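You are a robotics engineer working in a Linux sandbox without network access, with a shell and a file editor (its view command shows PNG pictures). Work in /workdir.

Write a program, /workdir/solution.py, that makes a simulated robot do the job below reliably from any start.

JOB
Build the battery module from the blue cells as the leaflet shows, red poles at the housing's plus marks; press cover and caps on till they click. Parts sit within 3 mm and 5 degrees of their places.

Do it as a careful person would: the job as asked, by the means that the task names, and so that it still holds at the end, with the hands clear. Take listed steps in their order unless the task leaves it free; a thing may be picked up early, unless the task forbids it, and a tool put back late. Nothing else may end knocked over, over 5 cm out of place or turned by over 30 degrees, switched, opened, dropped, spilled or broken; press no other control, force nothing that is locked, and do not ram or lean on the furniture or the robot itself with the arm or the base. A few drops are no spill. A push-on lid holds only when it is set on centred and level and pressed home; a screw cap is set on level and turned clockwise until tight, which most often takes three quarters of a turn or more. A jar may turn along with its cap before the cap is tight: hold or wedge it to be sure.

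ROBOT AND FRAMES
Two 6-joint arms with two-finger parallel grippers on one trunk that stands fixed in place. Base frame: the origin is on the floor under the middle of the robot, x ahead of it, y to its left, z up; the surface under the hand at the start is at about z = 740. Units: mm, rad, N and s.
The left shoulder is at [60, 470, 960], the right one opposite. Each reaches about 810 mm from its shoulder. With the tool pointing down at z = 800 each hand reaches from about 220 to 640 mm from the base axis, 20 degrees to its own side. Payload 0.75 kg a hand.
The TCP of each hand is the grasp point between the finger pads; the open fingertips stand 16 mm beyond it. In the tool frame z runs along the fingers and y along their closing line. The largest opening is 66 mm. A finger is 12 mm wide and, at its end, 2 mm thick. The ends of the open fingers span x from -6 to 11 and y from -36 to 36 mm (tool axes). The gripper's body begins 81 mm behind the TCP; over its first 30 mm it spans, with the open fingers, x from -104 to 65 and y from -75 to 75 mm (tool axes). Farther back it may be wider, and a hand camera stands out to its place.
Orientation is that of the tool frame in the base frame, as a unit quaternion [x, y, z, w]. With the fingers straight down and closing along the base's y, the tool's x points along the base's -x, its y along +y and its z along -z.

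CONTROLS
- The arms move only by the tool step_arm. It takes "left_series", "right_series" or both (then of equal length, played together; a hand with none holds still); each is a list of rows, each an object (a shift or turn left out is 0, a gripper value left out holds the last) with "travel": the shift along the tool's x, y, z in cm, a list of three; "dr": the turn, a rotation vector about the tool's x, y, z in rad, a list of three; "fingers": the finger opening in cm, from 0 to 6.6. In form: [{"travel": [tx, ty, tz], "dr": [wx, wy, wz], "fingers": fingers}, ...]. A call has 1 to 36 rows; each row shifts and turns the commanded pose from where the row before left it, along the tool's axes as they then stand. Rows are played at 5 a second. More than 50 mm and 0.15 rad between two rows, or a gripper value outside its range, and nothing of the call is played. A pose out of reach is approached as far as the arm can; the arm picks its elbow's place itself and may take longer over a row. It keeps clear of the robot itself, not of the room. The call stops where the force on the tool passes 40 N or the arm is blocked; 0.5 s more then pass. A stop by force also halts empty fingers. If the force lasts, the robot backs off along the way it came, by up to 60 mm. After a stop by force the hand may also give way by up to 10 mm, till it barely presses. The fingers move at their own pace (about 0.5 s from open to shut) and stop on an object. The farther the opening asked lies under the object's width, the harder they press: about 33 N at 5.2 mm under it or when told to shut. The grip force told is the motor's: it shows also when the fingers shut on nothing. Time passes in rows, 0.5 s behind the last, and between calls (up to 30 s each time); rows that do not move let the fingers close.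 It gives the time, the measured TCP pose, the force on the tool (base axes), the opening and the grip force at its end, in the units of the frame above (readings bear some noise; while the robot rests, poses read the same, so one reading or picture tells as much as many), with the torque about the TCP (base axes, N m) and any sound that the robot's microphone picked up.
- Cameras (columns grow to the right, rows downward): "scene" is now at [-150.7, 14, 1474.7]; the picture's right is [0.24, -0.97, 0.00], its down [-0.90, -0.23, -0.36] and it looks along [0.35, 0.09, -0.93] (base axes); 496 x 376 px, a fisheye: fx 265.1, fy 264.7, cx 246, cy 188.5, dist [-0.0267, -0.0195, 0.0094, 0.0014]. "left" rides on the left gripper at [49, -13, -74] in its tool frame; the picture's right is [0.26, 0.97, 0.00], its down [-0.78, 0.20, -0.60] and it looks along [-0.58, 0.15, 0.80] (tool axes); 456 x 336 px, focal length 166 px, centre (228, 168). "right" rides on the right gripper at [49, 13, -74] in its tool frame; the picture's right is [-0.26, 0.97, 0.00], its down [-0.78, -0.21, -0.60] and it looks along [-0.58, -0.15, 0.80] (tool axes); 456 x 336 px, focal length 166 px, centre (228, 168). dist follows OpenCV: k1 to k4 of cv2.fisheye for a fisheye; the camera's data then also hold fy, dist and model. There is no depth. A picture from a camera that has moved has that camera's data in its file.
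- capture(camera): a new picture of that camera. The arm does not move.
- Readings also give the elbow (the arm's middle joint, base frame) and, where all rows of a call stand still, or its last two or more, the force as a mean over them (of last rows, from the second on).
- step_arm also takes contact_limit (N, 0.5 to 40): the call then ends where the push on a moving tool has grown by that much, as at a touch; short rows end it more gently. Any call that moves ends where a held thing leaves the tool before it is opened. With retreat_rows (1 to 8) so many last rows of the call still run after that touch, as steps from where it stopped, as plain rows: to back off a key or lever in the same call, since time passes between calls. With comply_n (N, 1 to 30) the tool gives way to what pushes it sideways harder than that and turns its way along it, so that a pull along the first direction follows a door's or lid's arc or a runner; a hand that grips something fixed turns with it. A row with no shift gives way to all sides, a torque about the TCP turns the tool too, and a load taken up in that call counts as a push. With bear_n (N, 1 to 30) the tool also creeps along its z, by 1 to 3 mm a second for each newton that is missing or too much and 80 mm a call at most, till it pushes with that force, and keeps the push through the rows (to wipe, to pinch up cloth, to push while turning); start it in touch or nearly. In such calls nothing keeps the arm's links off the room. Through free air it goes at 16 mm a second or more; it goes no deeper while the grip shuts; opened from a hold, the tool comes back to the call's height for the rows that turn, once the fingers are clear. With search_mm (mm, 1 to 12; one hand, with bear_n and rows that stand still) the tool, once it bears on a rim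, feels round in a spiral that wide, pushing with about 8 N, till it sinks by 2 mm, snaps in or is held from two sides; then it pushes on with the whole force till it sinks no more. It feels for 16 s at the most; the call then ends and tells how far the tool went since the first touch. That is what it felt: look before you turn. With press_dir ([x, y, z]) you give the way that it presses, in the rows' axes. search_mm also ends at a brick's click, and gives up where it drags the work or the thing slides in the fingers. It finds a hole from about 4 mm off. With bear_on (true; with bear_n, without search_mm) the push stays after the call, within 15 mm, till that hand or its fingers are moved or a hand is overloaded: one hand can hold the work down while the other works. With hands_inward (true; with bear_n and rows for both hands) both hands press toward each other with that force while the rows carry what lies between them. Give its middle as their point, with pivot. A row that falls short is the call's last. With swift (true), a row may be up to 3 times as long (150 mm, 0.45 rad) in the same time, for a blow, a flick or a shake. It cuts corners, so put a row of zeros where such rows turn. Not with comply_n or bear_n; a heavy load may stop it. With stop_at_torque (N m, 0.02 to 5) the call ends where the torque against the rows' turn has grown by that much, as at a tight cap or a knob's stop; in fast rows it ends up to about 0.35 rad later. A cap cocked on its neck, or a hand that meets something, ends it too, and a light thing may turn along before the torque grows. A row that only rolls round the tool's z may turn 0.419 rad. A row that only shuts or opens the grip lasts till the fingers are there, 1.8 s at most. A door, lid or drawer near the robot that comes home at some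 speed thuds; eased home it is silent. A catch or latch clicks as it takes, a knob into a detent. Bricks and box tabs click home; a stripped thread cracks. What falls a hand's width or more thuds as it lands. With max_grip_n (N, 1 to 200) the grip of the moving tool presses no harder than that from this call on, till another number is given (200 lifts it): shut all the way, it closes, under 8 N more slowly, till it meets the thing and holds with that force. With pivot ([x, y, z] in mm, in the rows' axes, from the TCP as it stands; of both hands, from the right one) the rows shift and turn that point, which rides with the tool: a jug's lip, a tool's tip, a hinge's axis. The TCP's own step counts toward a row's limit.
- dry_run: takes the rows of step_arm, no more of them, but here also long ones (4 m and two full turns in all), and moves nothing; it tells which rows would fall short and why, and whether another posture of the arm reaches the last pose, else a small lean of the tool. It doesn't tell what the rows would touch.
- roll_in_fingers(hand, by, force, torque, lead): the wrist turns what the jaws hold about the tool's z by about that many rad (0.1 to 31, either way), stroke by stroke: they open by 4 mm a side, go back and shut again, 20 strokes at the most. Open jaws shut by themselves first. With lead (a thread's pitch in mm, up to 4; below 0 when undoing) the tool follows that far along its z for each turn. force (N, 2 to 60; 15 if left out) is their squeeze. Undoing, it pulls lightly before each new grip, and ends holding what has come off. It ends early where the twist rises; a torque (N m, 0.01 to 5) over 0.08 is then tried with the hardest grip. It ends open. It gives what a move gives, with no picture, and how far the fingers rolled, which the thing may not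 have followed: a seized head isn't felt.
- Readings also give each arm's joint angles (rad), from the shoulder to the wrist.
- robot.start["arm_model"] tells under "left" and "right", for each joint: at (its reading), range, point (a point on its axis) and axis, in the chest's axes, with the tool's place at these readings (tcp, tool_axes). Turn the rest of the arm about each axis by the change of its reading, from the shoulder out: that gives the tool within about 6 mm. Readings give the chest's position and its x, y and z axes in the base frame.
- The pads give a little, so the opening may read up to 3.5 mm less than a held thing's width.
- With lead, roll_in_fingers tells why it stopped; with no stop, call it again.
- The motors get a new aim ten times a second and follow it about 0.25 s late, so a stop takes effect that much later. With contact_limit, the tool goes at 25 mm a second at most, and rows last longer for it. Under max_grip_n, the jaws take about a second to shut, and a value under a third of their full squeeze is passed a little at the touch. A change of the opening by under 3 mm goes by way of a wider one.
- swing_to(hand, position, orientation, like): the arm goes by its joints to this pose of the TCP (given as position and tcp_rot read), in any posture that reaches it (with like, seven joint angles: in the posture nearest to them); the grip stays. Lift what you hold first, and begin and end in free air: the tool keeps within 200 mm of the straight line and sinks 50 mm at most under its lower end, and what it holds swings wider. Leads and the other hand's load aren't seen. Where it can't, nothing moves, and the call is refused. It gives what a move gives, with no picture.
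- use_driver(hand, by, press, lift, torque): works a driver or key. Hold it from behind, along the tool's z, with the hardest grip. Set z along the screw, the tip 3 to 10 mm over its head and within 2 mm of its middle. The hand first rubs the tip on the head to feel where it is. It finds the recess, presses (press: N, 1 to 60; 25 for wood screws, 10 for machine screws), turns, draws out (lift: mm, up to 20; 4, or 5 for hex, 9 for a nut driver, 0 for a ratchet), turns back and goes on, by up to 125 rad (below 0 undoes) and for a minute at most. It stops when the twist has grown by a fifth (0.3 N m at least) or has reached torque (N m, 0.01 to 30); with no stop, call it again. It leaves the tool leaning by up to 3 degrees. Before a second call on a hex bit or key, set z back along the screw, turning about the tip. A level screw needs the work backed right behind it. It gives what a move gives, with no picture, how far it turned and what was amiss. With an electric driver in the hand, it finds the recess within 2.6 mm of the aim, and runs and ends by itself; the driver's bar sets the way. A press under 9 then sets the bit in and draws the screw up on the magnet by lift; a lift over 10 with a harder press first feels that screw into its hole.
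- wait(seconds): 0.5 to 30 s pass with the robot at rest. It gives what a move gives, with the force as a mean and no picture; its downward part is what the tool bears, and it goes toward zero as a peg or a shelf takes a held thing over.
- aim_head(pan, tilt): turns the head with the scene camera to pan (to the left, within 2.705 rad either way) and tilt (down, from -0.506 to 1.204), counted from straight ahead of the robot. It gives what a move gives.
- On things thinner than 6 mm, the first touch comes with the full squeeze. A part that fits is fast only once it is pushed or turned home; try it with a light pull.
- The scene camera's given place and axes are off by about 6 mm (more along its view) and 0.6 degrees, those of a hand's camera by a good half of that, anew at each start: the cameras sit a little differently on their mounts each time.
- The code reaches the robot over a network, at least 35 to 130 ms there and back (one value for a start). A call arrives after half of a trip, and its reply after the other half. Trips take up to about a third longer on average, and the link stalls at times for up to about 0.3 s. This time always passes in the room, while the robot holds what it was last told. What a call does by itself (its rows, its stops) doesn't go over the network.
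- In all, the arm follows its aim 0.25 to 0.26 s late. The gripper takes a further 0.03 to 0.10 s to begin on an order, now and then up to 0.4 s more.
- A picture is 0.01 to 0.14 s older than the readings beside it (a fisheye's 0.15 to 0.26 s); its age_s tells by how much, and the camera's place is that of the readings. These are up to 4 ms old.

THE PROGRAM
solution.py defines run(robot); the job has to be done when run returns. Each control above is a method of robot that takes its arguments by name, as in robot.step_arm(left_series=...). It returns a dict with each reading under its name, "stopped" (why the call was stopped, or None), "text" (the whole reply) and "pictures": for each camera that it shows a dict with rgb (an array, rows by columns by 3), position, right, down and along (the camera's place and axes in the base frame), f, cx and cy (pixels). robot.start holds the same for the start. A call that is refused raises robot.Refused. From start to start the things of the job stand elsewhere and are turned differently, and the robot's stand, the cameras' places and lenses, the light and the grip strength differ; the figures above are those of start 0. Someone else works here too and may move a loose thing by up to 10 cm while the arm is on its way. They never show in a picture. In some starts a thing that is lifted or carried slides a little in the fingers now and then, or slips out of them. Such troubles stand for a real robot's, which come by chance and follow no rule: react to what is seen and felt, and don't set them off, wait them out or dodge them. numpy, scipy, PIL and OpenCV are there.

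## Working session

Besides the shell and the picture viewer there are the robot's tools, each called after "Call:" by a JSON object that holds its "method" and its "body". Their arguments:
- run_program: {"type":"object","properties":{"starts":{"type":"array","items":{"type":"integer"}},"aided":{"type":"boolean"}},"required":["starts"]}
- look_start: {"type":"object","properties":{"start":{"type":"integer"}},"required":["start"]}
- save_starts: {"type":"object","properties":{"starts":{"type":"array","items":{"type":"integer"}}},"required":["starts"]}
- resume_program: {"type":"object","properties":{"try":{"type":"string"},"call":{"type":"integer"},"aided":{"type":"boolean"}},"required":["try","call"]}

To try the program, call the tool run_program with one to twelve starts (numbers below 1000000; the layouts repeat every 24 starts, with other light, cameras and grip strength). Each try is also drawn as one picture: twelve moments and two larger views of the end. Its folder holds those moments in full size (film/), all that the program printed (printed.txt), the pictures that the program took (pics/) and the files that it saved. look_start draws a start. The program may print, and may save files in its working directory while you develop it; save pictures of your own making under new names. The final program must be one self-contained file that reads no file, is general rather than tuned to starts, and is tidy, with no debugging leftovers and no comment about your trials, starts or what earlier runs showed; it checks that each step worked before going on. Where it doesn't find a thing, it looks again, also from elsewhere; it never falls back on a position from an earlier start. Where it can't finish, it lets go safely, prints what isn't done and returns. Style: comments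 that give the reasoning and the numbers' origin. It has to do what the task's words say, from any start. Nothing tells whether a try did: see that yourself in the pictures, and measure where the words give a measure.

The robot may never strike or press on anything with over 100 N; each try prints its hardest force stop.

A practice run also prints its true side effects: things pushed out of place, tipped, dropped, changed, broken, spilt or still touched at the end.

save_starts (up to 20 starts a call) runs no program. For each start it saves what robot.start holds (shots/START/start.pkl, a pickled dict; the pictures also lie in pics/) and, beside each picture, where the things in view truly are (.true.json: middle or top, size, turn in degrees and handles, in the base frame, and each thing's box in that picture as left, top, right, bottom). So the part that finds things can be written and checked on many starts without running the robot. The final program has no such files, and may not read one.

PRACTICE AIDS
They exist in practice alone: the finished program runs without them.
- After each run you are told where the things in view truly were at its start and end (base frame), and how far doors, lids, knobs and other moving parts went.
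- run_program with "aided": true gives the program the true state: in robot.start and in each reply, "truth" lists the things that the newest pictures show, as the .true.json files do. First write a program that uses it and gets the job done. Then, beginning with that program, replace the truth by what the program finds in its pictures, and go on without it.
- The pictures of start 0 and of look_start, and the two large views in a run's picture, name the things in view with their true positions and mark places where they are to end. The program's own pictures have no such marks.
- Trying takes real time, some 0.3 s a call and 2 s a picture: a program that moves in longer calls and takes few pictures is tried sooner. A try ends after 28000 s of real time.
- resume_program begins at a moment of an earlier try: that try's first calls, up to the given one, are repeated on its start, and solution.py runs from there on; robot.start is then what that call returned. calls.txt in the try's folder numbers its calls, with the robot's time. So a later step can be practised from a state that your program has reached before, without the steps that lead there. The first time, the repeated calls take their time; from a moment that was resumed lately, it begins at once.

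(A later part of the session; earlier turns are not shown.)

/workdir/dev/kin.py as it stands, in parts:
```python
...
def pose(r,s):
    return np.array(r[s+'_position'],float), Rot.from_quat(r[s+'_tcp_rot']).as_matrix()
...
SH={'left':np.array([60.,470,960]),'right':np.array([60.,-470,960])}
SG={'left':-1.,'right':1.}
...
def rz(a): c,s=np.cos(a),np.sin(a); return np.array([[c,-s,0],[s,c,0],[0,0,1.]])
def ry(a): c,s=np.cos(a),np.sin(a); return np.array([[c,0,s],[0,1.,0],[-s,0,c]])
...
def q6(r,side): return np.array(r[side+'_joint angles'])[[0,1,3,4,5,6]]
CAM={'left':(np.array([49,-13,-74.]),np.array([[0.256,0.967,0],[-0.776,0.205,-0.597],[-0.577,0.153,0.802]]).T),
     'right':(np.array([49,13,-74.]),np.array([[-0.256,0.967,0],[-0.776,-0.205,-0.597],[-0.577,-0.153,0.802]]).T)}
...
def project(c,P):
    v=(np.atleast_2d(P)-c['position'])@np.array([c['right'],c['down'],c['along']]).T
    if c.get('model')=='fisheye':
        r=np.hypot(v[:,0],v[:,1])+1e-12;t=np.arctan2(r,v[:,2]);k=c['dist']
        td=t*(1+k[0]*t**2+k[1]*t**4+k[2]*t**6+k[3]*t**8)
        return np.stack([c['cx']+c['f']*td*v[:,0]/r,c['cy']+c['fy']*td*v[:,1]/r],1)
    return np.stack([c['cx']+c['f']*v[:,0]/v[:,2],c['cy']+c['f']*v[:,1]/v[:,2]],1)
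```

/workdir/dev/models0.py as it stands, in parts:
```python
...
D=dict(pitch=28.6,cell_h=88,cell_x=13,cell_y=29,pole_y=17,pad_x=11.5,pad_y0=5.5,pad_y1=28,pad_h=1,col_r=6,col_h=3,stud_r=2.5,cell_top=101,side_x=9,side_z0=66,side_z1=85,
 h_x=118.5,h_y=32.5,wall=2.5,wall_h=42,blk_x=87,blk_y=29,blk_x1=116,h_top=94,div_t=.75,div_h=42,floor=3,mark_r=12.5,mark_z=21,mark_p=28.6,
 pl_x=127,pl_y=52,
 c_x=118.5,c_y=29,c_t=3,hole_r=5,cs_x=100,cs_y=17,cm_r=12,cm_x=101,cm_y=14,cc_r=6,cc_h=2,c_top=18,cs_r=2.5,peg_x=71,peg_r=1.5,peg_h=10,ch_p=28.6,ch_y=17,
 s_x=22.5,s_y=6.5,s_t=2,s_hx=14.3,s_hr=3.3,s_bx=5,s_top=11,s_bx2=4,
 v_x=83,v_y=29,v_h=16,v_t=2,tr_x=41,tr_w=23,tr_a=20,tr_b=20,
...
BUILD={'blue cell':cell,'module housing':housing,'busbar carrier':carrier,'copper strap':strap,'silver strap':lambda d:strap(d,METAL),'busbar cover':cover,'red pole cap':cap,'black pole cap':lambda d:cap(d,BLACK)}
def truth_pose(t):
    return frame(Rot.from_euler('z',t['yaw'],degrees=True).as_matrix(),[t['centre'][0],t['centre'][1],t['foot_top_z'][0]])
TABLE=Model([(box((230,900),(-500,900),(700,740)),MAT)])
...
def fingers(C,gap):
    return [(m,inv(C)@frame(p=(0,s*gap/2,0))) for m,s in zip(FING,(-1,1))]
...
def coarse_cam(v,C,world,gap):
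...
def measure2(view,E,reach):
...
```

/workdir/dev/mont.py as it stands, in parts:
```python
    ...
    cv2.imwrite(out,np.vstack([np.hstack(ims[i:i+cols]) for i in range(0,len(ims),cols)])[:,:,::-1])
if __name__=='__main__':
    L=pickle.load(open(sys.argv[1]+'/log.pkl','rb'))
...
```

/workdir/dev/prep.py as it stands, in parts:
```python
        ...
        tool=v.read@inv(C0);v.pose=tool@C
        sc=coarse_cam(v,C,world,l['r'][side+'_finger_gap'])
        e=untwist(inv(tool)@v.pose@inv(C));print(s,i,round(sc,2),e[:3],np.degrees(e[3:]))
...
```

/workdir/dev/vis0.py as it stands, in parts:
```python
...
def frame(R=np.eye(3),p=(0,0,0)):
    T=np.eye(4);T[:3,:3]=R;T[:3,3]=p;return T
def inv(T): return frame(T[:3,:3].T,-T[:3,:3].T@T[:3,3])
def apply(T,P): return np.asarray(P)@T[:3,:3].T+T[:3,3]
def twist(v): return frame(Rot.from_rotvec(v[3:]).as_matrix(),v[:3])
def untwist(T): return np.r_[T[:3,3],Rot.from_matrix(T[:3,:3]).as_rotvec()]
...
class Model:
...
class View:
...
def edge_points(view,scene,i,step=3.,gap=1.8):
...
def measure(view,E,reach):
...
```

View /tmp/a.png

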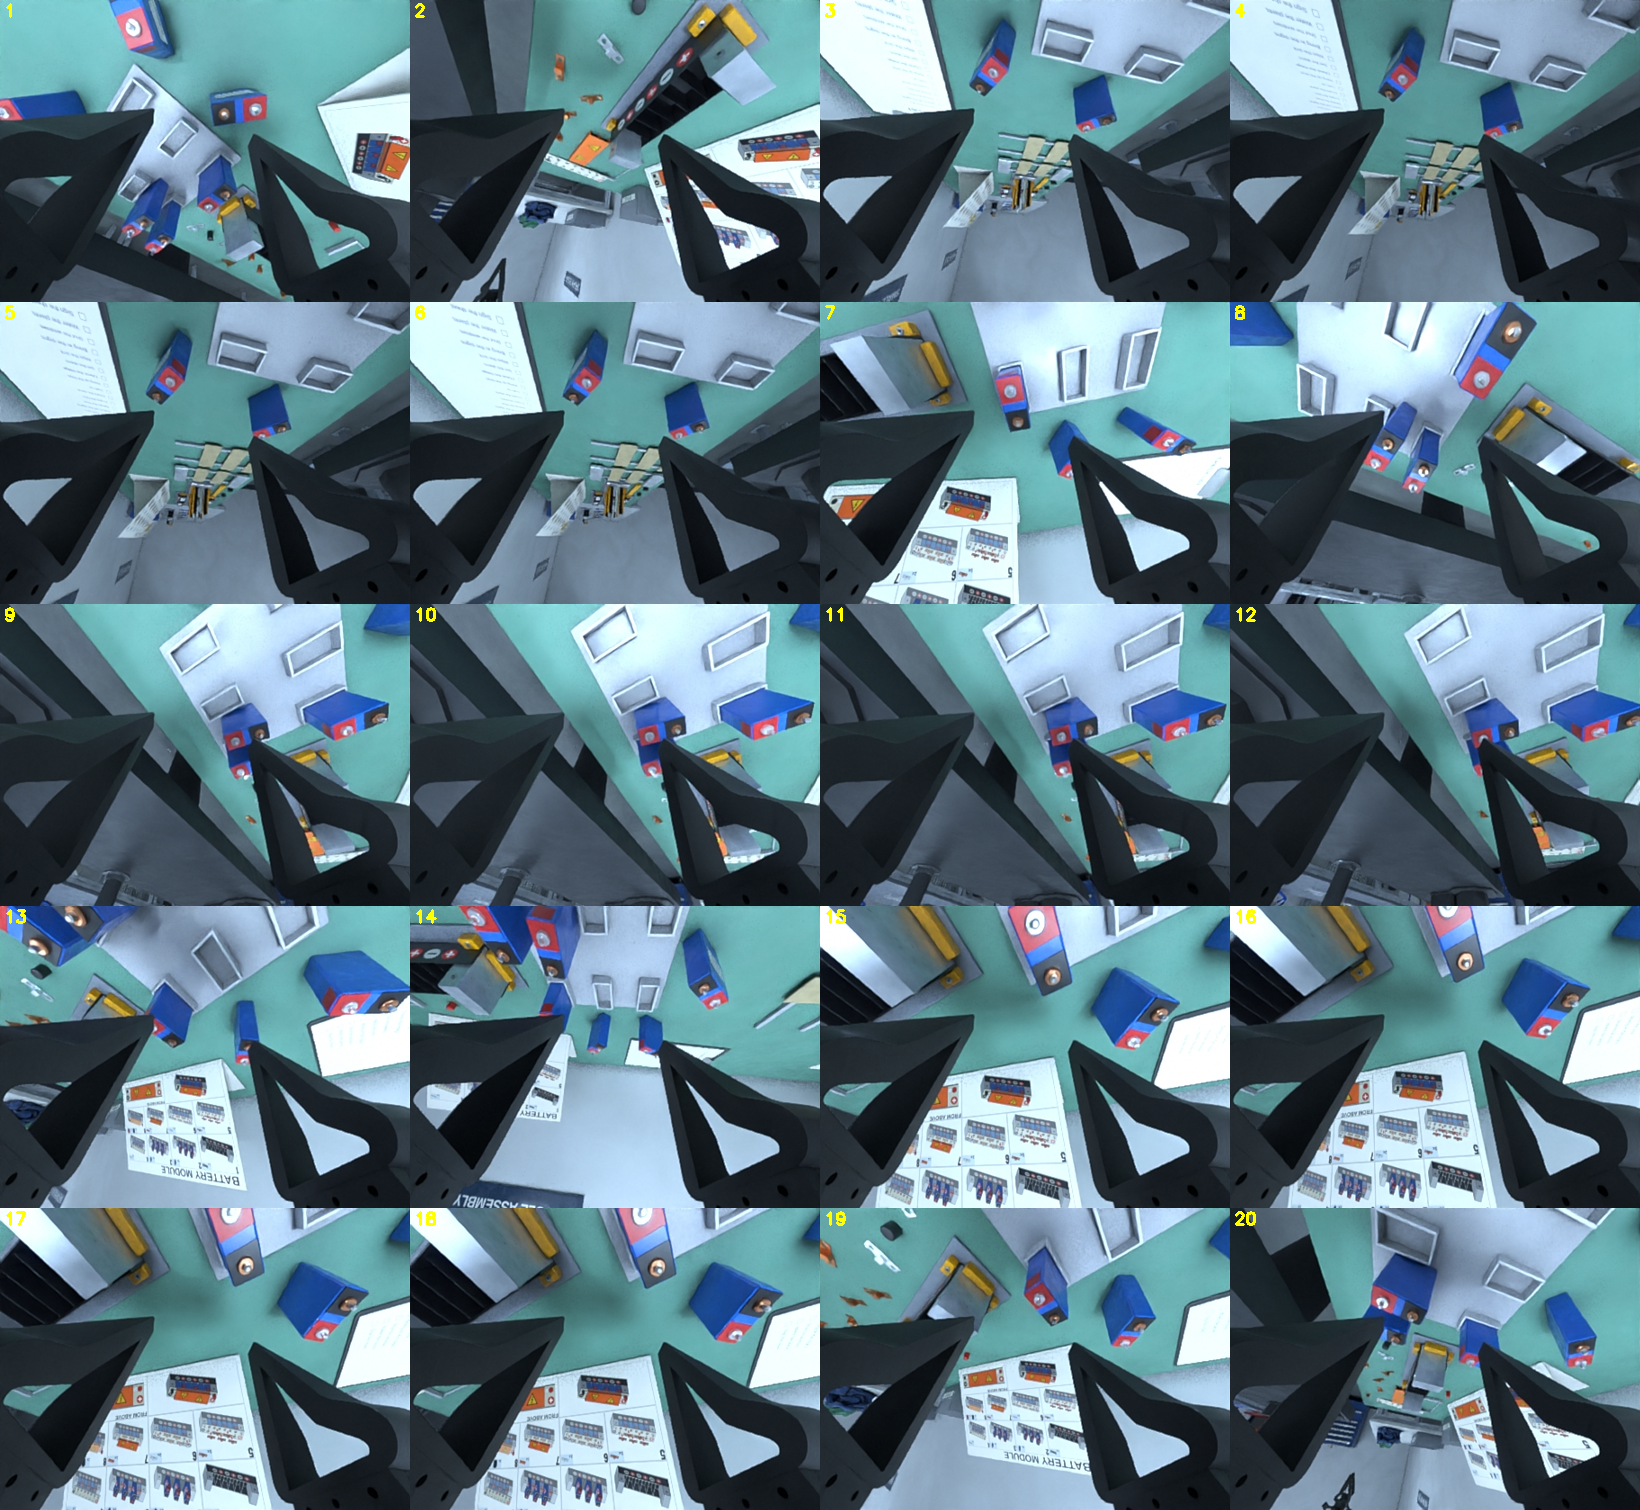

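```bash
cd /workdir/dev; cat > prep2.py <<'EOF'
import pickle,sys,time
from models0 import *
from kin import CAM,pose,q6,fk
np.set_printoptions(precision=2,suppress=True,linewidth=160)
D.update(pickle.load(open('fit1.pkl','rb'))[1]);D.update(div_t=.5,pitch=30,ch_p=30,mark_p=30,s_bx=4.4,s_bx2=4.3,c_top=18,cap_r=7.8,cap_h=19.8,v_t=2.5,peg_r=2)
M={n:Model(b(D)) for n,b in BUILD.items()}
def fit_mount(views,C0):
    G=np.stack(np.meshgrid(np.arange(-9,9.1,1),np.arange(-9,9.1,1),np.arange(-12,12.1,2)),-1).reshape(-1,3);score=0
    for v,gap in views[::3]:
        sc=fingers(C0,gap);lum=cv2.GaussianBlur(np.log(v.rgb.astype(np.float32).max(2)+20),(0,0),1.2)
        for i in(0,1):
            E=edge_points(v,sc,i,step=4);ok=(E['a']!=E['b'])&(E['P'][:,2]>-10)
            n=(E['n']*np.where(E['a']==FINGER,1,-1)[:,None])[ok]
            uv=v.project(apply(sc[i][1],E['P'][ok])[None]-(G@C0[:3,:3])[:,None])
            f=lambda u:cv2.remap(lum,u.astype(np.float32),None,cv2.INTER_LINEAR,borderMode=cv2.BORDER_REPLICATE)
            score=score+np.clip(f(uv+1.5*n)-f(uv-1.5*n),-.3,.4).sum(1)
    C=C0.copy();C[:3,3]+=G[score.argmax()]
    for reach in(3,2,2,2):
        H=np.zeros((3,3));g=np.zeros(3)
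        for v,gap in views:
            sc=fingers(C,gap)
            for i in(0,1):
                E=edge_points(v,sc,i);ok=(E['a']!=E['b'])&(E['P'][:,2]>-22);E={a:b[ok] for a,b in E.items()}
                off,w=measure(v,E,reach);Pc=apply(sc[i][1],E['P']);n=E['n'];z=Pc[:,2:]
                J=-np.c_[n*v.f/z,-(n*v.f*Pc[:,:2]).sum(1,keepdims=True)/z**2]@C[:3,:3].T
                ww=w/(1+(off/(reach/3))**2);H+=J.T@(J*ww[:,None]);g+=J.T@(ww*off)
        C[:3,3]+=np.linalg.solve(H,g)
    return C
def fine(v,C,things,gap,tool,reaches=(5,4,3,2,2)):
    Ci=inv(C)
    for reach in reaches:
        sc=[(M[t['name']],inv(v.pose)@t['T']) for t in things]+[(TABLE,inv(v.pose))]+fingers(C,gap)
        H=np.diag(1/np.array([8,8,8,.1,.1,.1])**2);g=-H@untwist(inv(tool)@v.pose@Ci);rr=[]
        for i,t in enumerate(things):
            if t['tilt']: continue
            E=edge_points(v,sc,i);ok=(E['a']!=FINGER)&(E['b']!=FINGER);E={a:b[ok] for a,b in E.items()}
            if ok.sum()<5: continue
            off,w=measure2(v,E,reach);Pc=apply(sc[i][1],E['P']);n=E['n'];z=Pc[:,2:]
            G=np.c_[n*v.f/z,-(n*v.f*Pc[:,:2]).sum(1,keepdims=True)/z**2];Gt=G@Ci[:3,:3]
            J=np.c_[-Gt,-np.cross(apply(C,Pc),Gt)];ww=w/(1+(off/(reach/3))**2)/4
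            H+=J.T@(J*ww[:,None]);g+=J.T@(ww*off);rr.append(off[w>.4])
        v.pose=v.pose@Ci@twist(np.linalg.solve(H,g))@C
    rr=np.concatenate(rr) if rr else np.array([9.])
    return np.median(np.abs(rr)) if len(rr) else 9,len(rr),np.linalg.inv(H)
if __name__=='__main__':
  for s in map(int,sys.argv[1:]):
    L=pickle.load(open(f'../runs/007_start{s}/log.pkl','rb'))
    things=[]
    for l in L:
        for t in l['truth']:
            if t['name'] in BUILD and not any(np.linalg.norm(np.subtract(t['centre'],u['centre']))<4 for u in things): things.append(t)
    for t in things: t['T']=truth_pose(t)
    world=[(M[t['name']],t['T']) for t in things if t['tilt']<20]+[(TABLE,np.eye(4))]
    pics=[]
    for side in('left','right'):
        C0=frame(Rot.from_matrix(CAM[side][1]).as_matrix(),CAM[side][0])
        ls=[l for l in L if l['cam']==side]
        C=fit_mount([(View(l['pic']),l['r'][side+'_finger_gap']) for l in ls],C0);print(s,side,'mount',C[:3,3]-C0[:3,3])
        for i,l in enumerate(ls):
            v=View(l['pic']);p,R=pose(l['r'],side);tool=frame(R,p);v.pose=tool@C;gap=l['r'][side+'_finger_gap']
            sc=coarse_cam(v,C,world,gap)
            res,n,cov=fine(v,C,things,gap,tool)
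            e=untwist(inv(tool)@v.pose@inv(C));print(s,i,round(sc,2),'%.2f'%res,n,e[:3],np.degrees(e[3:]),np.sqrt(np.diag(cov))[:3],flush=True)
            pics.append(dict(pic=l['pic'],pose=v.pose,C=C,tool=tool,gap=gap,r=l['r'],side=side,i=i,res=res,n=n,cov=cov))
    pickle.dump(dict(things=things,pics=pics,s=s),open(f'p2_{s}.pkl','wb'))
EOF
export OMP_NUM_THREADS=1 OPENBLAS_NUM_THREADS=1; (time python3 prep2.py 4 1 5 > p2a.txt 2>&1 &  python3 prep2.py 8 14 29 > p2b.txt 2>&1; wait); head -70 p2a.txt; tail -3 p2b.txt
```

```text
4 left mount [ 1.77  1.41 -2.44]
4 0 0.51 0.29 454 [-2.24 -1.13  3.71] [1.84 0.94 0.  ] [0.33 0.46 0.49]
4 1 0.55 0.24 480 [0.96 1.02 6.62] [-0.26  2.07  0.78] [0.78 1.11 0.57]
4 2 0.48 0.26 149 [-2.54  0.58  1.53] [-0.38 -2.23 -0.43] [2.08 1.85 1.81]
4 3 0.49 0.22 133 [-3.9   0.23  2.52] [-0.57 -1.86 -0.4 ] [2.3  1.94 1.92]
4 4 0.5 0.32 142 [-2.49  0.02  2.77] [-0.57 -2.35 -0.58] [2.26 1.83 1.77]
4 5 0.49 0.29 138 [-2.24  0.07  2.66] [-0.59 -2.52 -0.54] [2.22 1.7  1.79]
4 6 0.55 0.31 366 [-1.47  1.91  4.75] [-1.55  1.67  0.05] [0.64 0.58 0.33]
4 7 0.55 0.43 490 [-1.68 -2.12  4.38] [ 1.98  1.41 -0.01] [0.38 0.3  0.38]
4 8 0.51 0.33 252 [ 0.97 -0.94  2.86] [1.84 1.37 0.34] [1.12 0.79 1.44]
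4 9 0.51 0.28 265 [ 0.82 -0.87  2.86] [1.77 1.54 0.28] [1.   0.73 1.32]
4 10 0.51 0.38 279 [ 0.82 -0.36  2.62] [2.06 1.57 0.43] [1.04 0.78 1.4 ]
4 11 0.53 0.21 233 [ 0.58 -1.2   3.18] [1.94 1.27 0.34] [1.2  0.82 1.57]
4 12 0.51 0.29 395 [-1.52 -1.97  5.98] [0.34 2.34 0.63] [0.41 0.59 0.29]
4 13 0.53 0.31 604 [-3.11  0.78  6.68] [-1.25  1.34  0.94] [0.38 0.44 0.41]
4 14 0.53 0.29 355 [-1.33  0.6   5.63] [-1.15  2.15  0.4 ] [0.36 0.38 0.32]
4 15 0.52 0.26 340 [-1.19  0.54  5.74] [-1.32  1.85  0.26] [0.41 0.49 0.33]
4 16 0.5 0.32 313 [-0.72  0.95  5.57] [-1.11  1.78  0.44] [0.45 0.47 0.35]
4 17 0.49 0.26 313 [-0.92  1.    5.38] [-1.03  1.81  0.32] [0.42 0.46 0.34]
4 18 0.53 0.34 481 [-1.71 -1.56  6.75] [0.08 2.47 0.85] [0.75 0.52 0.41]
4 19 0.52 0.29 423 [-1.7  -1.69  6.27] [1.38 1.95 0.55] [0.4  0.63 0.63]
4 20 0.46 0.31 171 [-2.45 -0.73  4.07] [-2.4   1.52  0.06] [0.72 1.42 1.09]
4 21 0.45 0.25 176 [-2.67 -0.61  4.12] [-2.55  1.54  0.18] [0.63 1.18 0.89]
4 22 0.46 0.42 212 [-1.62 -3.78  6.3 ] [-5.19  0.71  0.25] [0.74 0.97 0.93]
4 23 0.45 0.30 182 [-2.78 -0.6   3.86] [-2.43  1.49  0.01] [0.72 1.34 1.05]
4 24 0.52 0.41 527 [-3.35  1.46  7.16] [-1.38 -1.44  0.23] [0.36 0.38 0.42]
4 25 0.53 0.35 458 [-4.24  1.36  6.18] [-1.5   0.89  0.87] [0.31 0.38 0.39]
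4 26 0.51 0.30 263 [-5.37 -3.38  1.49] [ 0.41 -1.48 -1.13] [1.06 0.84 1.03]
4 27 0.51 0.32 260 [-5.29 -3.35  1.41] [ 0.39 -1.49 -1.02] [1.05 0.85 1.09]
4 28 0.51 0.33 272 [-5.1  -3.47  1.43] [ 0.42 -1.49 -0.98] [1.05 0.86 1.07]
4 29 0.5 0.33 276 [-5.52 -3.73  1.02] [ 0.35 -1.17 -1.06] [1.09 0.9  1.07]
4 30 0.56 0.22 854 [-6.33  0.99  5.  ] [-1.5  -0.61 -0.01] [0.72 0.59 0.38]
4 31 0.57 0.27 886 [-6.05  1.34  4.67] [-1.42 -0.65 -0.02] [0.69 0.58 0.38]
4 32 0.54 0.27 873 [-6.11  1.21  4.54] [-1.44 -0.64 -0.01] [0.7  0.59 0.39]
4 right mount [ 1.28  0.76 -5.75]
4 0 0.68 0.32 400 [-2.58  0.39  3.71] [ 0.58 -0.03  0.39] [0.62 1.04 1.41]
4 1 0.77 0.33 298 [-2.9  -1.71  2.51] [0.43 0.6  0.29] [0.85 1.14 1.09]
4 2 0.65 9.00 1 [-0.  0. -0.] [-0. -0. -0.] [8. 8. 8.]
4 3 0.66 9.00 1 [ 0. -0. -0.] [ 0. -0.  0.] [8. 8. 8.]
4 4 0.67 9.00 1 [-0. -0. -0.] [-0. -0. -0.] [8. 8. 8.]
4 5 0.67 9.00 1 [-0. -0.  0.] [-0.  0.  0.] [8. 8. 8.]
4 6 0.76 0.20 141 [-1.84  0.97  2.18] [-0.18  0.12  0.7 ] [2.03 1.68 2.46]
4 7 0.75 0.43 217 [-1.22  0.32  1.3 ] [ 0.46 -0.39  0.45] [2.7  1.79 3.97]
4 8 0.76 0.23 353 [-2.66  0.1   2.89] [-0.03 -0.03  0.32] [1.07 1.66 1.31]
4 9 0.74 0.27 352 [-2.96  0.55  2.12] [0.24 0.25 0.52] [1.29 1.7  1.26]
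4 10 0.76 0.25 369 [-3.12  0.38  2.6 ] [0.09 0.21 0.45] [1.16 1.67 1.27]
4 11 0.76 0.21 354 [-2.54 -0.31  2.72] [-0.12 -0.    0.25] [1.06 1.68 1.41]
4 12 0.76 0.37 411 [0.58 0.62 4.1 ] [-0.07  0.06  0.5 ] [0.38 0.34 0.5 ]
4 13 0.73 0.25 591 [-1.67  2.76  3.37] [0.23 0.17 0.65] [1.19 0.95 0.54]
4 14 0.64 0.43 498 [-3.31  1.08  4.09] [0.62 0.13 0.39] [0.39 0.42 0.59]
4 15 0.63 0.47 496 [-3.15  0.98  3.9 ] [0.61 0.12 0.34] [0.38 0.44 0.57]
4 16 0.65 0.47 514 [-3.23  1.12  4.2 ] [0.53 0.15 0.26] [0.37 0.42 0.57]
4 17 0.63 0.42 539 [-3.3   1.06  4.27] [0.56 0.16 0.32] [0.32 0.37 0.5 ]
4 18 0.86 9.00 1 [-0. -0. -0.] [-0.  0.  0.] [8. 8. 8.]
4 19 0.79 0.17 121 [-0.54  2.37  4.52] [0.65 0.37 0.36] [5.07 2.79 2.71]
4 20 0.77 9.00 1 [-0.  0. -0.] [ 0. -0. -0.] [8. 8. 8.]
4 21 0.77 9.00 1 [0. 0. 0.] [ 0. -0.  0.] [8. 8. 8.]
4 22 0.77 9.00 1 [0. 0. 0.] [ 0.  0. -0.] [8. 8. 8.]
4 23 0.78 9.00 1 [-0.  0. -0.] [-0.  0. -0.] [8. 8. 8.]
4 24 0.77 0.34 382 [0.77 0.52 3.54] [-0.2  -0.07  0.39] [0.88 0.56 0.96]
4 25 0.72 0.27 322 [-3.    1.65  4.52] [0.9  0.06 0.85] [1.42 2.07 3.01]
4 26 0.77 0.20 354 [-2.21 -0.3   4.82] [-0.25 -0.35  0.49] [1.44 1.36 2.65]
4 27 0.78 0.22 363 [-2.14 -0.91  4.97] [-0.29 -0.43  0.41] [1.44 1.39 2.64]
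4 28 0.77 0.21 349 [-2.23 -0.87  5.42] [-0.37 -0.53  0.43] [1.42 1.38 2.67]
4 29 0.74 0.21 359 [-2.87 -1.28  4.66] [-0.29 -0.27  0.45] [1.5  1.47 2.66]
4 30 0.76 0.26 562 [-1.01 -0.98  3.57] [-0.05  0.57  0.39] [0.73 0.53 0.55]
4 31 0.76 0.29 545 [-0.78 -1.06  3.63] [-0.05  0.54  0.34] [0.7  0.52 0.56]
4 32 0.76 0.26 499 [-0.82 -1.3   3.6 ] [-0.17  0.45  0.38] [0.73 0.54 0.59]
1 left mount [ 3.85 -6.77 -8.38]
1 0 0.41 0.47 2 [-11.94   9.67  -3.01] [-11.02  -7.88 -10.08] [5.47 3.89 5.99]
29 30 0.72 0.33 838 [-1.59  0.95  3.73] [ 0.51 -0.06 -2.31] [0.57 0.37 0.29]
29 31 0.73 0.31 797 [-1.76  0.92  3.83] [ 0.49  0.01 -2.33] [0.6  0.37 0.29]
29 32 0.74 0.34 845 [-1.5  1.3  3.8] [ 0.62 -0.04 -2.3 ] [0.57 0.35 0.29]
real	4m42.440s
user	4m24.157s
sys	0m4.625s
```

```bash
cd /workdir/dev; grep mount p2a.txt p2b.txt; cat > em.py <<'EOF'
import pickle,sys
from vis0 import *
from kin import *
np.set_printoptions(precision=2,suppress=True,linewidth=200)
from scipy.optimize import least_squares
def chain(side,q):
    g=SG[side];Z=np.array([0,0,1.]);Y=np.array([0,1.,0])
    P=[];A=[]
    R=rz(g*q[0]);P+=[SH[side],SH[side]];A+=[g*Z,R@Y]
    R=R@ry(q[1]);p=SH[side]+R@[59.5,0,300];P+=[p];A+=[R@Y]
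    R=R@ry(q[2]);p=p+R@[0,0,300];P+=[p];A+=[g*R@Z]
    R=R@rz(g*q[3]);P+=[p];A+=[R@Y]
    R=R@ry(q[4]);P+=[p];A+=[g*R@Z]
    R=R@rz(g*q[5])
    return np.array(P),np.array(A),frame(R,p+R@[0,0,199.75])
def jac(side,q):
    P,A,T=chain(side,q)
    return np.vstack([(np.cross(A,T[:3,3]-P)@T[:3,:3]).T,(A@T[:3,:3]).T]),T
def grav(side,q):
    P,A,T=chain(side,q)
    ms=[(0.79,P[1]+.7*(P[2]-P[1])),(0.32,P[2]+.35*(P[3]-P[2])),(0.41,P[2]+.85*(P[3]-P[2])),(0.115,apply(T,[0,0,-160])),(0.65,apply(T,[-10,0,-105]))]
    first=[1,2,3,4,5];tau=np.zeros(6)
    for (m,c),f in zip(ms,first):
        for j in range(f+1): tau[j]+=A[j]@np.cross(c-P[j],[0,0,-9.81*m])/1000
    return tau
if __name__=='__main__':
  for s in (4,1,5,8,14,29):
    S=pickle.load(open(f'p2_{s}.pkl','rb'))
    for side in('left','right'):
        ps=[p for p in S['pics'] if p['side']==side and p['res']<.5 and p['n']>100]
        A=[];b=[]
        for p in ps:
            q=q6(p['r'],side);J,T=jac(side,q);e=untwist(inv(p['tool'])@p['pose']@inv(p['C']))
            W=np.linalg.cholesky(np.linalg.inv(p['cov']*.5+np.diag([.3,.3,.3,.002,.002,.002])**2)).T
            tau=grav(side,q)
            X=np.c_[J,J[:,1:5]*tau[1:5],np.eye(6)]
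            A.append(W@X);b.append(W@e);p['X']=X;p['e']=e;p['tau']=tau
        A=np.array(A);b=np.array(b);w=np.ones(len(A))
        pr=np.diag(1/np.r_[[.05]*6,[.05]*4,[2,2,3,.01,.01,.01]])
        for it in range(10):
            x=np.linalg.lstsq(np.vstack([(A*w[:,None,None]).reshape(-1,A.shape[2]),pr]),np.r_[(b*w[:,None]).ravel(),np.zeros(len(pr))],rcond=None)[0]
            r=np.linalg.norm(A@x-b,axis=1);w=1/np.sqrt(1+(r/4)**2)
        print(s,side,len(ps),'chi',np.median(r).round(1),'off',np.degrees(x[:6]),'comp',np.degrees(x[6:10]),'tool',x[10:13],np.degrees(x[13:]))
        if len(sys.argv)>1 and s==int(sys.argv[1]):
            for p,rr in zip(ps,r):
                d=p['e']-p['X']@x;print('   ',p['i'],'%.1f'%rr,d[:3],np.degrees(d[3:]),'tau',p['tau'])
EOF
python3 em.py 4
```

```text
p2a.txt:4 left mount [ 1.77  1.41 -2.44]
p2a.txt:4 right mount [ 1.28  0.76 -5.75]
p2a.txt:1 left mount [ 3.85 -6.77 -8.38]
p2a.txt:1 right mount [ 2.68 -1.37 -2.16]
p2a.txt:5 left mount [ 7.53  3.38 -9.14]
p2a.txt:5 right mount [ 4.31  1.12 -7.25]
p2b.txt:8 left mount [ 3.42  0.17 -5.61]
p2b.txt:8 right mount [ 0.65 -0.07  0.98]
p2b.txt:14 left mount [ 1.96 -1.   -7.57]
p2b.txt:14 right mount [ 1.92 -0.24 -0.21]
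p2b.txt:29 left mount [ 3.17  3.91 -6.45]
p2b.txt:29 right mount [ 2.16 -1.83 -7.34]
4 left 33 chi 2.8 off [ 0.35  1.18 -1.81 -1.51  1.67  0.67] comp [-0.07  0.21 -0.25 -0.13] tool [-2.42 -0.57  4.69] [-0.09  0.5  -0.03]
    0 4.8 [-0.61  1.59 -1.03] [ 0.1   0.11 -0.07] tau [0.   7.85 3.52 0.03 0.01 0.  ]
    1 4.6 [ 1.8   1.68 -0.14] [ 0.13 -0.08  0.11] tau [ 0.    6.5   3.66 -0.1   0.28  0.  ]
    2 2.8 [ 3.07  1.08 -1.69] [ 0.22 -0.8   0.1 ] tau [ 0.    7.71  3.45  0.3  -0.12 -0.  ]
    3 1.8 [ 1.65  0.71 -0.82] [ 0.03 -0.42  0.09] tau [ 0.    7.73  3.45  0.28 -0.12 -0.  ]
    4 2.2 [ 3.06  0.46 -0.56] [ 0.04 -0.92 -0.08] tau [ 0.    7.72  3.45  0.27 -0.12 -0.  ]
    5 2.2 [ 3.31  0.42 -0.66] [ 0.07 -1.1  -0.04] tau [ 0.    7.8   3.46  0.28 -0.11 -0.  ]
    6 0.8 [-0.08  0.27 -0.16] [0.09 0.01 0.02] tau [ 0.    7.54  3.56  0.01  0.06 -0.  ]
    7 4.9 [-0.64  0.16 -0.38] [ 0.2   0.79 -0.26] tau [ 0.    6.55  3.23 -0.03 -0.05  0.  ]
    8 1.5 [ 0.47  0.28 -1.25] [ 0.14 -0.03  0.09] tau [ 0.    4.02  3.26 -0.04 -0.03  0.  ]
    9 1.6 [ 0.36  0.06 -1.26] [ 0.15  0.03 -0.01] tau [ 0.    3.96  3.21 -0.05 -0.02  0.  ]
    10 1.7 [ 0.41  0.61 -1.5 ] [0.42 0.09 0.13] tau [ 0.    3.92  3.21 -0.06 -0.03  0.  ]
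    11 0.9 [ 0.22  0.04 -0.84] [ 0.2  -0.07  0.04] tau [ 0.    3.58  3.21 -0.07 -0.03  0.  ]
    12 3.0 [-0.29 -0.89 -0.59] [-0.01  0.16 -0.05] tau [ 0.    5.81  3.43 -0.16  0.18  0.  ]
    13 2.6 [ 0.24 -0.4   0.5 ] [ 0.04 -0.3   0.06] tau [ 0.    2.31  3.59  0.08  0.36 -0.  ]
    14 1.6 [-0.54  0.09  0.04] [-0.04  0.2   0.05] tau [ 0.    7.89  3.62 -0.03  0.18  0.  ]
    15 2.2 [-0.52 -0.05  0.24] [-0.16 -0.1  -0.03] tau [ 0.    8.02  3.66 -0.02  0.17 -0.  ]
    16 1.8 [-0.06  0.34  0.06] [ 0.06 -0.16  0.15] tau [ 0.    8.02  3.66 -0.02  0.17 -0.  ]
    17 1.7 [-0.25  0.43 -0.15] [ 0.12 -0.14  0.02] tau [ 0.    8.01  3.65 -0.03  0.17 -0.  ]
    18 2.1 [-0.46 -0.32 -0.21] [0.01 0.31 0.08] tau [ 0.    5.69  3.52 -0.13  0.27  0.  ]
    19 2.0 [-0.29 -0.36  0.42] [0.08 0.17 0.  ] tau [ 0.    5.01  3.19 -0.24  0.01  0.  ]
    20 3.3 [ 0.56 -2.45 -0.66] [-0.72  0.01 -0.29] tau [ 0.    5.65  3.25  0.01  0.06 -0.  ]
    21 2.9 [ 0.34 -2.26 -0.66] [-0.88  0.05 -0.19] tau [ 0.    5.84  3.23  0.02  0.06 -0.  ]
    22 17.8 [ 1.35 -5.54  1.59] [-3.5  -0.79 -0.08] tau [ 0.    5.87  3.26  0.02  0.05 -0.  ]
    23 3.3 [ 0.31 -2.35 -0.87] [-0.73  0.01 -0.35] tau [ 0.    5.73  3.26  0.03  0.06 -0.  ]
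    24 3.3 [ 0.82 -0.27  0.59] [-0.18 -0.44 -0.16] tau [ 0.    8.04  3.51 -0.2   0.03 -0.  ]
    25 2.1 [0.52 0.38 0.31] [ 0.09 -0.19  0.  ] tau [ 0.    3.06  3.31  0.12  0.26 -0.  ]
    26 3.4 [ 0.15 -1.95 -1.34] [-0.34 -0.27  0.01] tau [ 0.    8.15  3.22  0.16 -0.36 -0.  ]
    27 3.1 [ 0.21 -1.82 -1.34] [-0.37 -0.27  0.11] tau [ 0.    8.13  3.21  0.17 -0.36 -0.  ]
    28 3.3 [ 0.43 -2.   -1.34] [-0.33 -0.27  0.16] tau [ 0.    8.13  3.22  0.17 -0.36 -0.  ]
    29 3.4 [-0.05 -2.15 -1.76] [-0.43  0.04  0.05] tau [ 0.    8.09  3.23  0.17 -0.35  0.  ]
    30 3.7 [-1.07  0.55  1.14] [-0.05  0.26  0.07] tau [ 0.    7.75  3.56  0.32  0.03 -0.  ]
    31 3.4 [-0.79  0.9   0.82] [0.04 0.22 0.05] tau [ 0.    7.74  3.57  0.32  0.03 -0.  ]
    32 3.0 [-0.85  0.77  0.68] [0.02 0.22 0.06] tau [ 0.    7.74  3.57  0.32  0.03 -0.  ]
4 right 24 chi 1.7 off [ 0.17 -0.66  0.24 -0.02 -0.29  0.56] comp [ 0.05 -0.    0.33  0.09] tool [-1.64  0.03  5.11] [0.2  0.19 0.02]
    0 1.1 [ 0.31 -0.04 -0.04] [ 0.02 -0.13 -0.01] tau [ 0.    7.35  3.47 -0.05  0.01  0.  ]
    1 2.6 [-0.79 -0.62 -0.43] [-0.24  0.34 -0.23] tau [0.   6.37 3.23 0.21 0.03 0.  ]
    6 1.0 [-0.39  0.01 -0.93] [0.15 0.16 0.11] tau [ 0.    3.42  3.35  0.26  0.12 -0.  ]
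    7 2.0 [ 0.11 -0.6  -2.56] [ 0.22 -0.08  0.05] tau [ 0.    4.58  3.33  0.   -0.01 -0.  ]
    8 1.3 [-0.74 -0.78 -0.72] [-0.34  0.29 -0.07] tau [ 0.    3.96  3.11 -0.02  0.12  0.  ]
    9 2.0 [-1.08 -0.32 -1.5 ] [-0.08  0.56  0.13] tau [ 0.    3.91  3.2  -0.02  0.12  0.  ]
    10 1.7 [-1.2  -0.46 -0.99] [-0.21  0.54  0.06] tau [ 0.    3.75  3.16 -0.01  0.13 -0.  ]
    11 1.7 [-0.6  -1.17 -0.85] [-0.4   0.32 -0.14] tau [ 0.    3.89  3.11 -0.    0.13 -0.  ]
    12 3.6 [1.04 0.15 0.85] [ 0.14 -0.21  0.02] tau [ 0.    7.35  3.35  0.28 -0.04 -0.  ]
    13 3.3 [-0.92  2.15 -0.09] [0.43 0.23 0.22] tau [ 0.    5.12  3.4   0.1   0.06 -0.  ]
    14 1.5 [-0.21  0.43 -0.37] [ 0.16 -0.03  0.01] tau [ 0.    8.55  3.65 -0.25  0.1   0.  ]
    15 1.4 [-0.06  0.32 -0.54] [ 0.16 -0.03 -0.04] tau [ 0.    8.52  3.62 -0.24  0.1   0.  ]
    16 1.5 [-0.17  0.43 -0.26] [ 0.08 -0.01 -0.12] tau [ 0.    8.51  3.62 -0.25  0.09  0.  ]
    17 1.3 [-0.22  0.38 -0.17] [ 0.1   0.   -0.06] tau [ 0.    8.52  3.63 -0.25  0.1   0.  ]
    19 1.7 [0.55 2.91 0.88] [ 0.84 -0.14 -0.14] tau [ 0.    6.11  3.11  0.33 -0.26 -0.  ]
    24 2.7 [ 1.21 -0.64 -0.07] [-0.08 -0.16 -0.03] tau [ 0.    8.57  3.68  0.2   0.08 -0.  ]
    25 1.7 [-0.5   2.18  1.39] [ 0.24 -0.1   0.36] tau [ 0.    6.82  3.34  0.21 -0.02  0.  ]
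    26 1.5 [ 0.04 -1.25  1.32] [-0.27  0.03  0.04] tau [ 0.    2.13  3.22  0.04  0.33 -0.  ]
    27 1.9 [ 0.14 -1.78  1.44] [-0.39 -0.04 -0.  ] tau [0.   2.14 3.22 0.   0.35 0.  ]
    28 2.1 [ 0.05 -1.74  1.9 ] [-0.47 -0.15  0.02] tau [0.   2.12 3.24 0.   0.35 0.  ]
    29 2.1 [-0.57 -2.13  1.08] [-0.38  0.13  0.04] tau [ 0.    1.79  3.31 -0.01  0.37  0.  ]
    30 0.9 [-0.15  0.2  -0.06] [-0.09  0.05 -0.  ] tau [ 0.    6.92  3.38 -0.   -0.   -0.  ]
    31 0.9 [0.09 0.12 0.01] [-0.08  0.02 -0.06] tau [ 0.    6.92  3.38 -0.   -0.   -0.  ]
    32 1.5 [ 0.04 -0.12 -0.03] [-0.21 -0.07 -0.01] tau [ 0.    6.92  3.38 -0.   -0.   -0.  ]
1 left 21 chi 2.2 off [ 1.4   1.13  0.15 -3.9   0.66  1.51] comp [-0.04 -0.3  -0.63 -0.33] tool [-2.14  0.1   1.63] [-0.15  0.2  -0.06]
1 right 25 chi 3.2 off [-0.27 -2.08  2.31  1.91 -2.99 -1.33] comp [ 0.11 -0.1   1.03 -0.84] tool [-2.76 -0.95  3.97] [-0.19  0.22 -0.05]
5 left 21 chi 1.5 off [ 0.81  0.92 -0.51 -2.21  0.69 -1.26] comp [-0.05 -0.08 -0.26 -0.26] tool [-1.73 -0.05  1.66] [-0.01  0.35  0.05]
5 right 33 chi 1.6 off [-0.28 -0.04 -0.12  0.54 -0.02 -3.11] comp [-0.01  0.07 -0.07 -0.11] tool [-2.01 -0.03  4.83] [-0.13  0.38 -0.12]
8 left 28 chi 4.0 off [ 0.86 -0.18  0.54 -0.4  -1.54  1.1 ] comp [ 0.01 -0.11  0.86  0.17] tool [-1.94 -0.13  1.57] [ 0.02  0.02 -0.04]
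8 right 31 chi 3.2 off [ 1.81 -0.76  2.23 -4.03 -2.27  1.77] comp [ 0.06 -0.39  0.22  0.61] tool [-2.17  0.18  3.82] [0.25 0.16 0.07]
14 left 26 chi 3.0 off [ 1.75 -1.3   0.58 -3.32 -2.12  1.25] comp [ 0.1   0.16  0.87 -0.6 ] tool [-2.08 -0.98  4.36] [ 0.86 -0.14 -0.05]
14 right 31 chi 6.5 off [-2.5   1.39 -3.65  4.72  3.82 -1.83] comp [-0.12  0.59 -2.47  0.32] tool [-3.28 -1.43  6.27] [ 0.27  0.4  -0.07]
29 left 28 chi 1.8 off [ 0.79  0.86 -0.12 -2.19  0.8  -1.12] comp [-0.02 -0.24 -0.39 -0.19] tool [-2.03 -0.07  1.85] [-0.    0.44  0.04]
29 right 32 chi 1.8 off [-0.27  0.05 -0.03  0.49 -0.07 -2.61] comp [-0.03  0.06  0.03 -0.2 ] tool [-1.95 -0.1   4.39] [ 0.38  0.46 -0.1 ]
```

```bash
cd /workdir/dev; cat > em2.py <<'EOF'
from em import *
data={}
for s in (4,1,5,8,14,29):
    S=pickle.load(open(f'p2_{s}.pkl','rb'));st=pickle.load(open(f'../runs/007_start{s}/steps.pkl','rb'))
    for side in('left','right'):
        sw=[x for x in st if x['side']==side and x['tag']=='wait']
        ps=[p for p in S['pics'] if p['side']==side]
        qprev=None
        for p,x in zip(ps,sw):
            q=q6(p['r'],side);p['q']=q
            qc=min(ik(side,x['p'],x['R']),key=lambda a:np.abs(a-q).max());p['qc']=qc
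            p['dq']=q-qprev if qprev is not None else q*0;qprev=q
            p['J'],T=jac(side,q);p['e']=untwist(inv(p['tool'])@p['pose']@inv(p['C']));p['tau']=grav(side,q)
            p['W']=np.linalg.cholesky(np.linalg.inv(p['cov']*.5+np.diag([.3,.3,.3,.002,.002,.002])**2)).T
            p['fkerr']=untwist(inv(T)@p['tool'])
        data[s,side]=[p for p in ps[:len(sw)] if p['res']<.5 and p['n']>100]
def fit(ps,feat):
    A=[];b=[]
    for p in ps:
        X,sd=feat(p);A.append(p['W']@X);b.append(p['W']@p['e'])
    A=np.array(A);b=np.array(b);w=np.ones(len(A));pr=np.diag(1/sd)
    for it in range(10):
        M=np.vstack([(A*w[:,None,None]).reshape(-1,A.shape[2]),pr]);y=np.r_[(b*w[:,None]).ravel(),np.zeros(len(pr))]
        x=np.linalg.lstsq(M,y,rcond=None)[0]
        r=np.linalg.norm(A@x-b,axis=1);w=1/np.sqrt(1+(r/4)**2)
    ev=(16*np.log(1+(r/4)**2)).sum()+((pr@x)**2).sum()+np.linalg.slogdet(M.T@M)[1]+2*np.log(sd).sum()
    return x,np.median(r),ev
base=lambda p:[(p['J'],[.04]*6),(np.eye(6),[2,1,4,.005,.005,.005])]
F={'none':lambda p:[],
 'comp':lambda p:[(p['J'][:,1:5]*p['tau'][1:5],[.003,.005,.02,.02])],
 'sgn':lambda p:[(p['J'][:,3:5]*np.tanh(p['tau'][3:5]/.03),[.01]*2)],
 'dir':lambda p:[(p['J']*np.sign(p['qc']-p['q']),[.005]*6)],
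 'gain':lambda p:[(p['J']*(p['q']-[0,0,1.5,0,1.5,0]),[.02]*6)],
 'sin':lambda p:[(p['J']*np.sin(p['q']),[.01]*6),(p['J']*np.cos(p['q']),[.01]*6)],
 'sin2':lambda p:[(p['J']*np.sin(2*p['q']),[.01]*6),(p['J']*np.cos(2*p['q']),[.01]*6)],
 'basep':lambda p:[(np.vstack([p['tool'][:3,:3].T,np.zeros((3,3))]),[3]*3)],
 'baser':lambda p:[(np.vstack([(np.cross(np.eye(3),p['tool'][:3,3]-SH[p['side']])@p['tool'][:3,:3]).T,p['tool'][:3,:3].T]),[.01]*3)],
}
def mk(names):
    def f(p):
        L=base(p)+sum((F[n](p) for n in names),[]);return np.hstack([a for a,b in L]),np.concatenate([b for a,b in L])
    return f
if __name__=='__main__':
    print('fkerr',np.array([p['fkerr'] for v in data.values() for p in v]).std(0)*[1,1,1,57,57,57])
    for names in eval(sys.argv[1]):
        R=[fit(ps,mk(names)) for ps in data.values()]
        print(names,np.array([r[1] for r in R]).round(1),round(sum(r[2] for r in R)))
        if len(sys.argv)>2:
            for k,r in zip(data,R): print(k,np.degrees(r[0][:6]),r[0][6:9],np.degrees(r[0][9:12]),'|',np.degrees(r[0][12:]))
EOF
python3 em2.py "[[n] for n in F]"
```

```text
fkerr [0.3  0.29 0.32 0.07 0.06 0.08]
['none'] [2.7 2.2 2.4 3.9 1.9 1.6 4.5 3.7 3.4 8.7 2.  1.9] 3983
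['comp'] [2.4 1.7 1.6 3.  1.5 1.6 4.  3.4 2.8 5.8 1.7 1.9] 3655
['sgn'] [2.6 2.  2.2 3.5 1.9 1.6 3.9 3.5 3.6 6.6 2.  1.9] 3971
['dir'] [2.5 2.1 2.2 3.8 1.9 1.6 3.8 3.8 3.7 7.9 1.8 1.9] 4200
['gain'] [2.1 1.6 1.3 2.5 1.5 1.5 3.3 3.4 2.7 6.3 1.4 1.7] 3595
['sin'] [2.3 1.6 1.4 2.4 1.5 1.4 2.7 3.4 2.6 5.8 1.3 1.6] 3510
['sin2'] [1.9 1.6 1.3 2.3 1.2 1.4 2.3 3.3 2.6 5.8 1.3 1.6] 3598
['basep'] [1.8 1.3 1.2 1.9 1.4 1.5 1.6 2.6 1.8 2.8 1.5 1.6] 2469
['baser'] [2.6 2.  2.1 3.8 1.9 1.6 4.  3.3 3.6 5.6 2.  1.5] 3621
```

```bash
cd /workdir/dev; python3 em2.py "[['basep',n] for n in F if n!='basep']"; python3 em2.py "[['basep','baser']]" 1
```

```text
fkerr [0.3  0.29 0.32 0.07 0.06 0.08]
['basep', 'none'] [1.8 1.3 1.2 1.9 1.4 1.5 1.6 2.6 1.8 2.8 1.5 1.6] 2469
['basep', 'comp'] [1.7 1.3 1.1 1.8 1.3 1.5 1.5 2.5 1.6 2.2 1.4 1.5] 2544
['basep', 'sgn'] [1.7 1.3 1.2 1.9 1.3 1.5 1.5 2.6 1.9 2.7 1.5 1.6] 2590
['basep', 'dir'] [1.7 1.4 1.1 1.9 1.3 1.5 1.5 2.6 1.8 2.8 1.4 1.5] 2770
['basep', 'gain'] [1.7 1.3 1.1 1.8 1.2 1.5 1.5 2.3 1.5 2.6 1.4 1.5] 2755
['basep', 'sin'] [1.7 1.3 1.2 1.8 1.2 1.4 1.4 2.3 1.3 2.1 1.3 1.5] 2693
['basep', 'sin2'] [1.7 1.3 1.1 1.7 1.2 1.4 1.3 2.2 1.3 2.3 1.2 1.4] 2854
['basep', 'baser'] [1.7 1.4 1.1 1.8 1.2 1.3 1.4 1.6 1.8 1.8 1.4 1.2] 2233
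fkerr [0.3  0.29 0.32 0.07 0.06 0.08]
['basep', 'baser'] [1.7 1.4 1.1 1.8 1.2 1.3 1.4 1.6 1.8 1.8 1.4 1.2] 2233
(4, 'left') [ 0.39 -0.09 -0.39 -1.53  1.66  0.79] [-2.21 -0.27  4.46] [-0.07  0.4  -0.01] | [ 180.76 -101.03  -32.41    0.22    0.19   -0.02]
(4, 'right') [ 0.16  0.35 -0.28  0.11 -0.25  0.54] [-1.77 -0.05  4.15] [0.17 0.23 0.01] | [-107.33  -70.2   -11.35   -0.02   -0.31    0.01]
(1, 'left') [ 1.12 -0.03 -0.34 -3.83  0.73  1.35] [-1.89 -0.03  2.91] [-0.13  0.11 -0.02] | [  80.84 -162.33  -19.98    0.29    0.23   -0.08]
(1, 'right') [-0.56  0.15  0.19  2.05 -2.68 -1.73] [-2.29  0.12  4.67] [-0.09  0.18 -0.03] | [-427.26 -150.29   87.15    0.27   -0.1    -0.02]
(5, 'left') [ 0.59 -0.18 -0.14 -2.11  0.54 -1.49] [-1.69 -0.06  3.22] [0.01 0.31 0.02] | [  62.67 -137.16   83.99    0.25    0.23   -0.04]
(5, 'right') [-0.12 -0.34  0.37  0.47 -0.15 -3.04] [-1.96 -0.1   5.23] [-0.11  0.34 -0.05] | [75.09 -7.58 63.82 -0.01  0.18 -0.04]
(8, 'left') [ 0.04  0.08 -0.8  -0.3  -1.18  0.2 ] [-1.96  0.16  3.64] [ 0.09  0.2  -0.  ] | [-452.13 -106.83  -88.62   -0.02    0.09    0.  ]
(8, 'right') [ 1.1   0.01  0.46 -3.88 -2.04  1.37] [-2.04  0.42  3.15] [0.36 0.09 0.02] | [-250.08  173.31 -155.02   -0.12   -0.54    0.19]
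(14, 'left') [ 0.99  0.35 -0.39 -3.15 -1.85  0.63] [-2.12 -0.37  4.94] [ 0.79 -0.14 -0.01] | [-422.78  -99.09  159.48    0.3     0.1    -0.1 ]
(14, 'right') [-1.24  0.03 -0.27  4.19  3.62 -0.57] [-2.04 -0.42  4.56] [ 0.16  0.2  -0.01] | [ 628.49 -178.87  -22.69    0.57    0.21   -0.07]
(29, 'left') [ 0.68 -0.09 -0.43 -2.2   0.72 -1.21] [-1.83 -0.04  3.63] [0.04 0.34 0.02] | [  43.78 -117.21   56.24    0.25    0.3    -0.  ]
(29, 'right') [-0.19 -0.22  0.36  0.41 -0.17 -2.59] [-1.96  0.14  4.6 ] [ 0.42  0.45 -0.04] | [57.66 -0.44 77.47  0.1   0.18 -0.02]
```

```bash
cd /workdir/dev; cat > fr.py <<'EOF'
from em import *
import matplotlib; matplotlib.use('Agg'); import matplotlib.pyplot as plt
fig,ax=plt.subplots(3,6,figsize=(20,11))
for s in (4,1,5,8,14,29):
    st=pickle.load(open(f'../runs/007_start{s}/steps.pkl','rb'))
    for side in('left','right'):
        sw=[x for x in st if x['side']==side]
        E=[];qp=None
        for a,x in zip(sw[::2],sw[1::2]):
            q=q6(x['r'],side);qc=min(ik(side,x['p'],x['R']),key=lambda a:np.abs(a-q).max())
            if qp is not None: E.append((q-qc,qc-qp,grav(side,q),q-q6(a['r'],side),np.full(6,a['tag']=='big')))
            qp=qc
        E=np.array(E)
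        for j in range(6):
            b=E[:,4,j]>0
            ax[0,j].plot(E[b,1,j],E[b,0,j]*1e3,'.');ax[1,j].plot(E[~b,1,j]*1e3,E[~b,0,j]*1e3,'.');ax[2,j].plot(E[:,2,j],E[:,0,j]*1e3,'.')
        print(s,side,np.abs(E[:,3]).max(0)*1e3)
for a in ax.ravel(): a.grid()
plt.tight_layout();plt.savefig('/tmp/a.png',dpi=80)
EOF
python3 fr.py
```

```text
Traceback (most recent call last):
  File "/workdir/dev/fr.py", line 2, in <module>
    import matplotlib; matplotlib.use('Agg'); import matplotlib.pyplot as plt
    ^^^^^^^^^^^^^^^^^
ModuleNotFoundError: No module named 'matplotlib'
```

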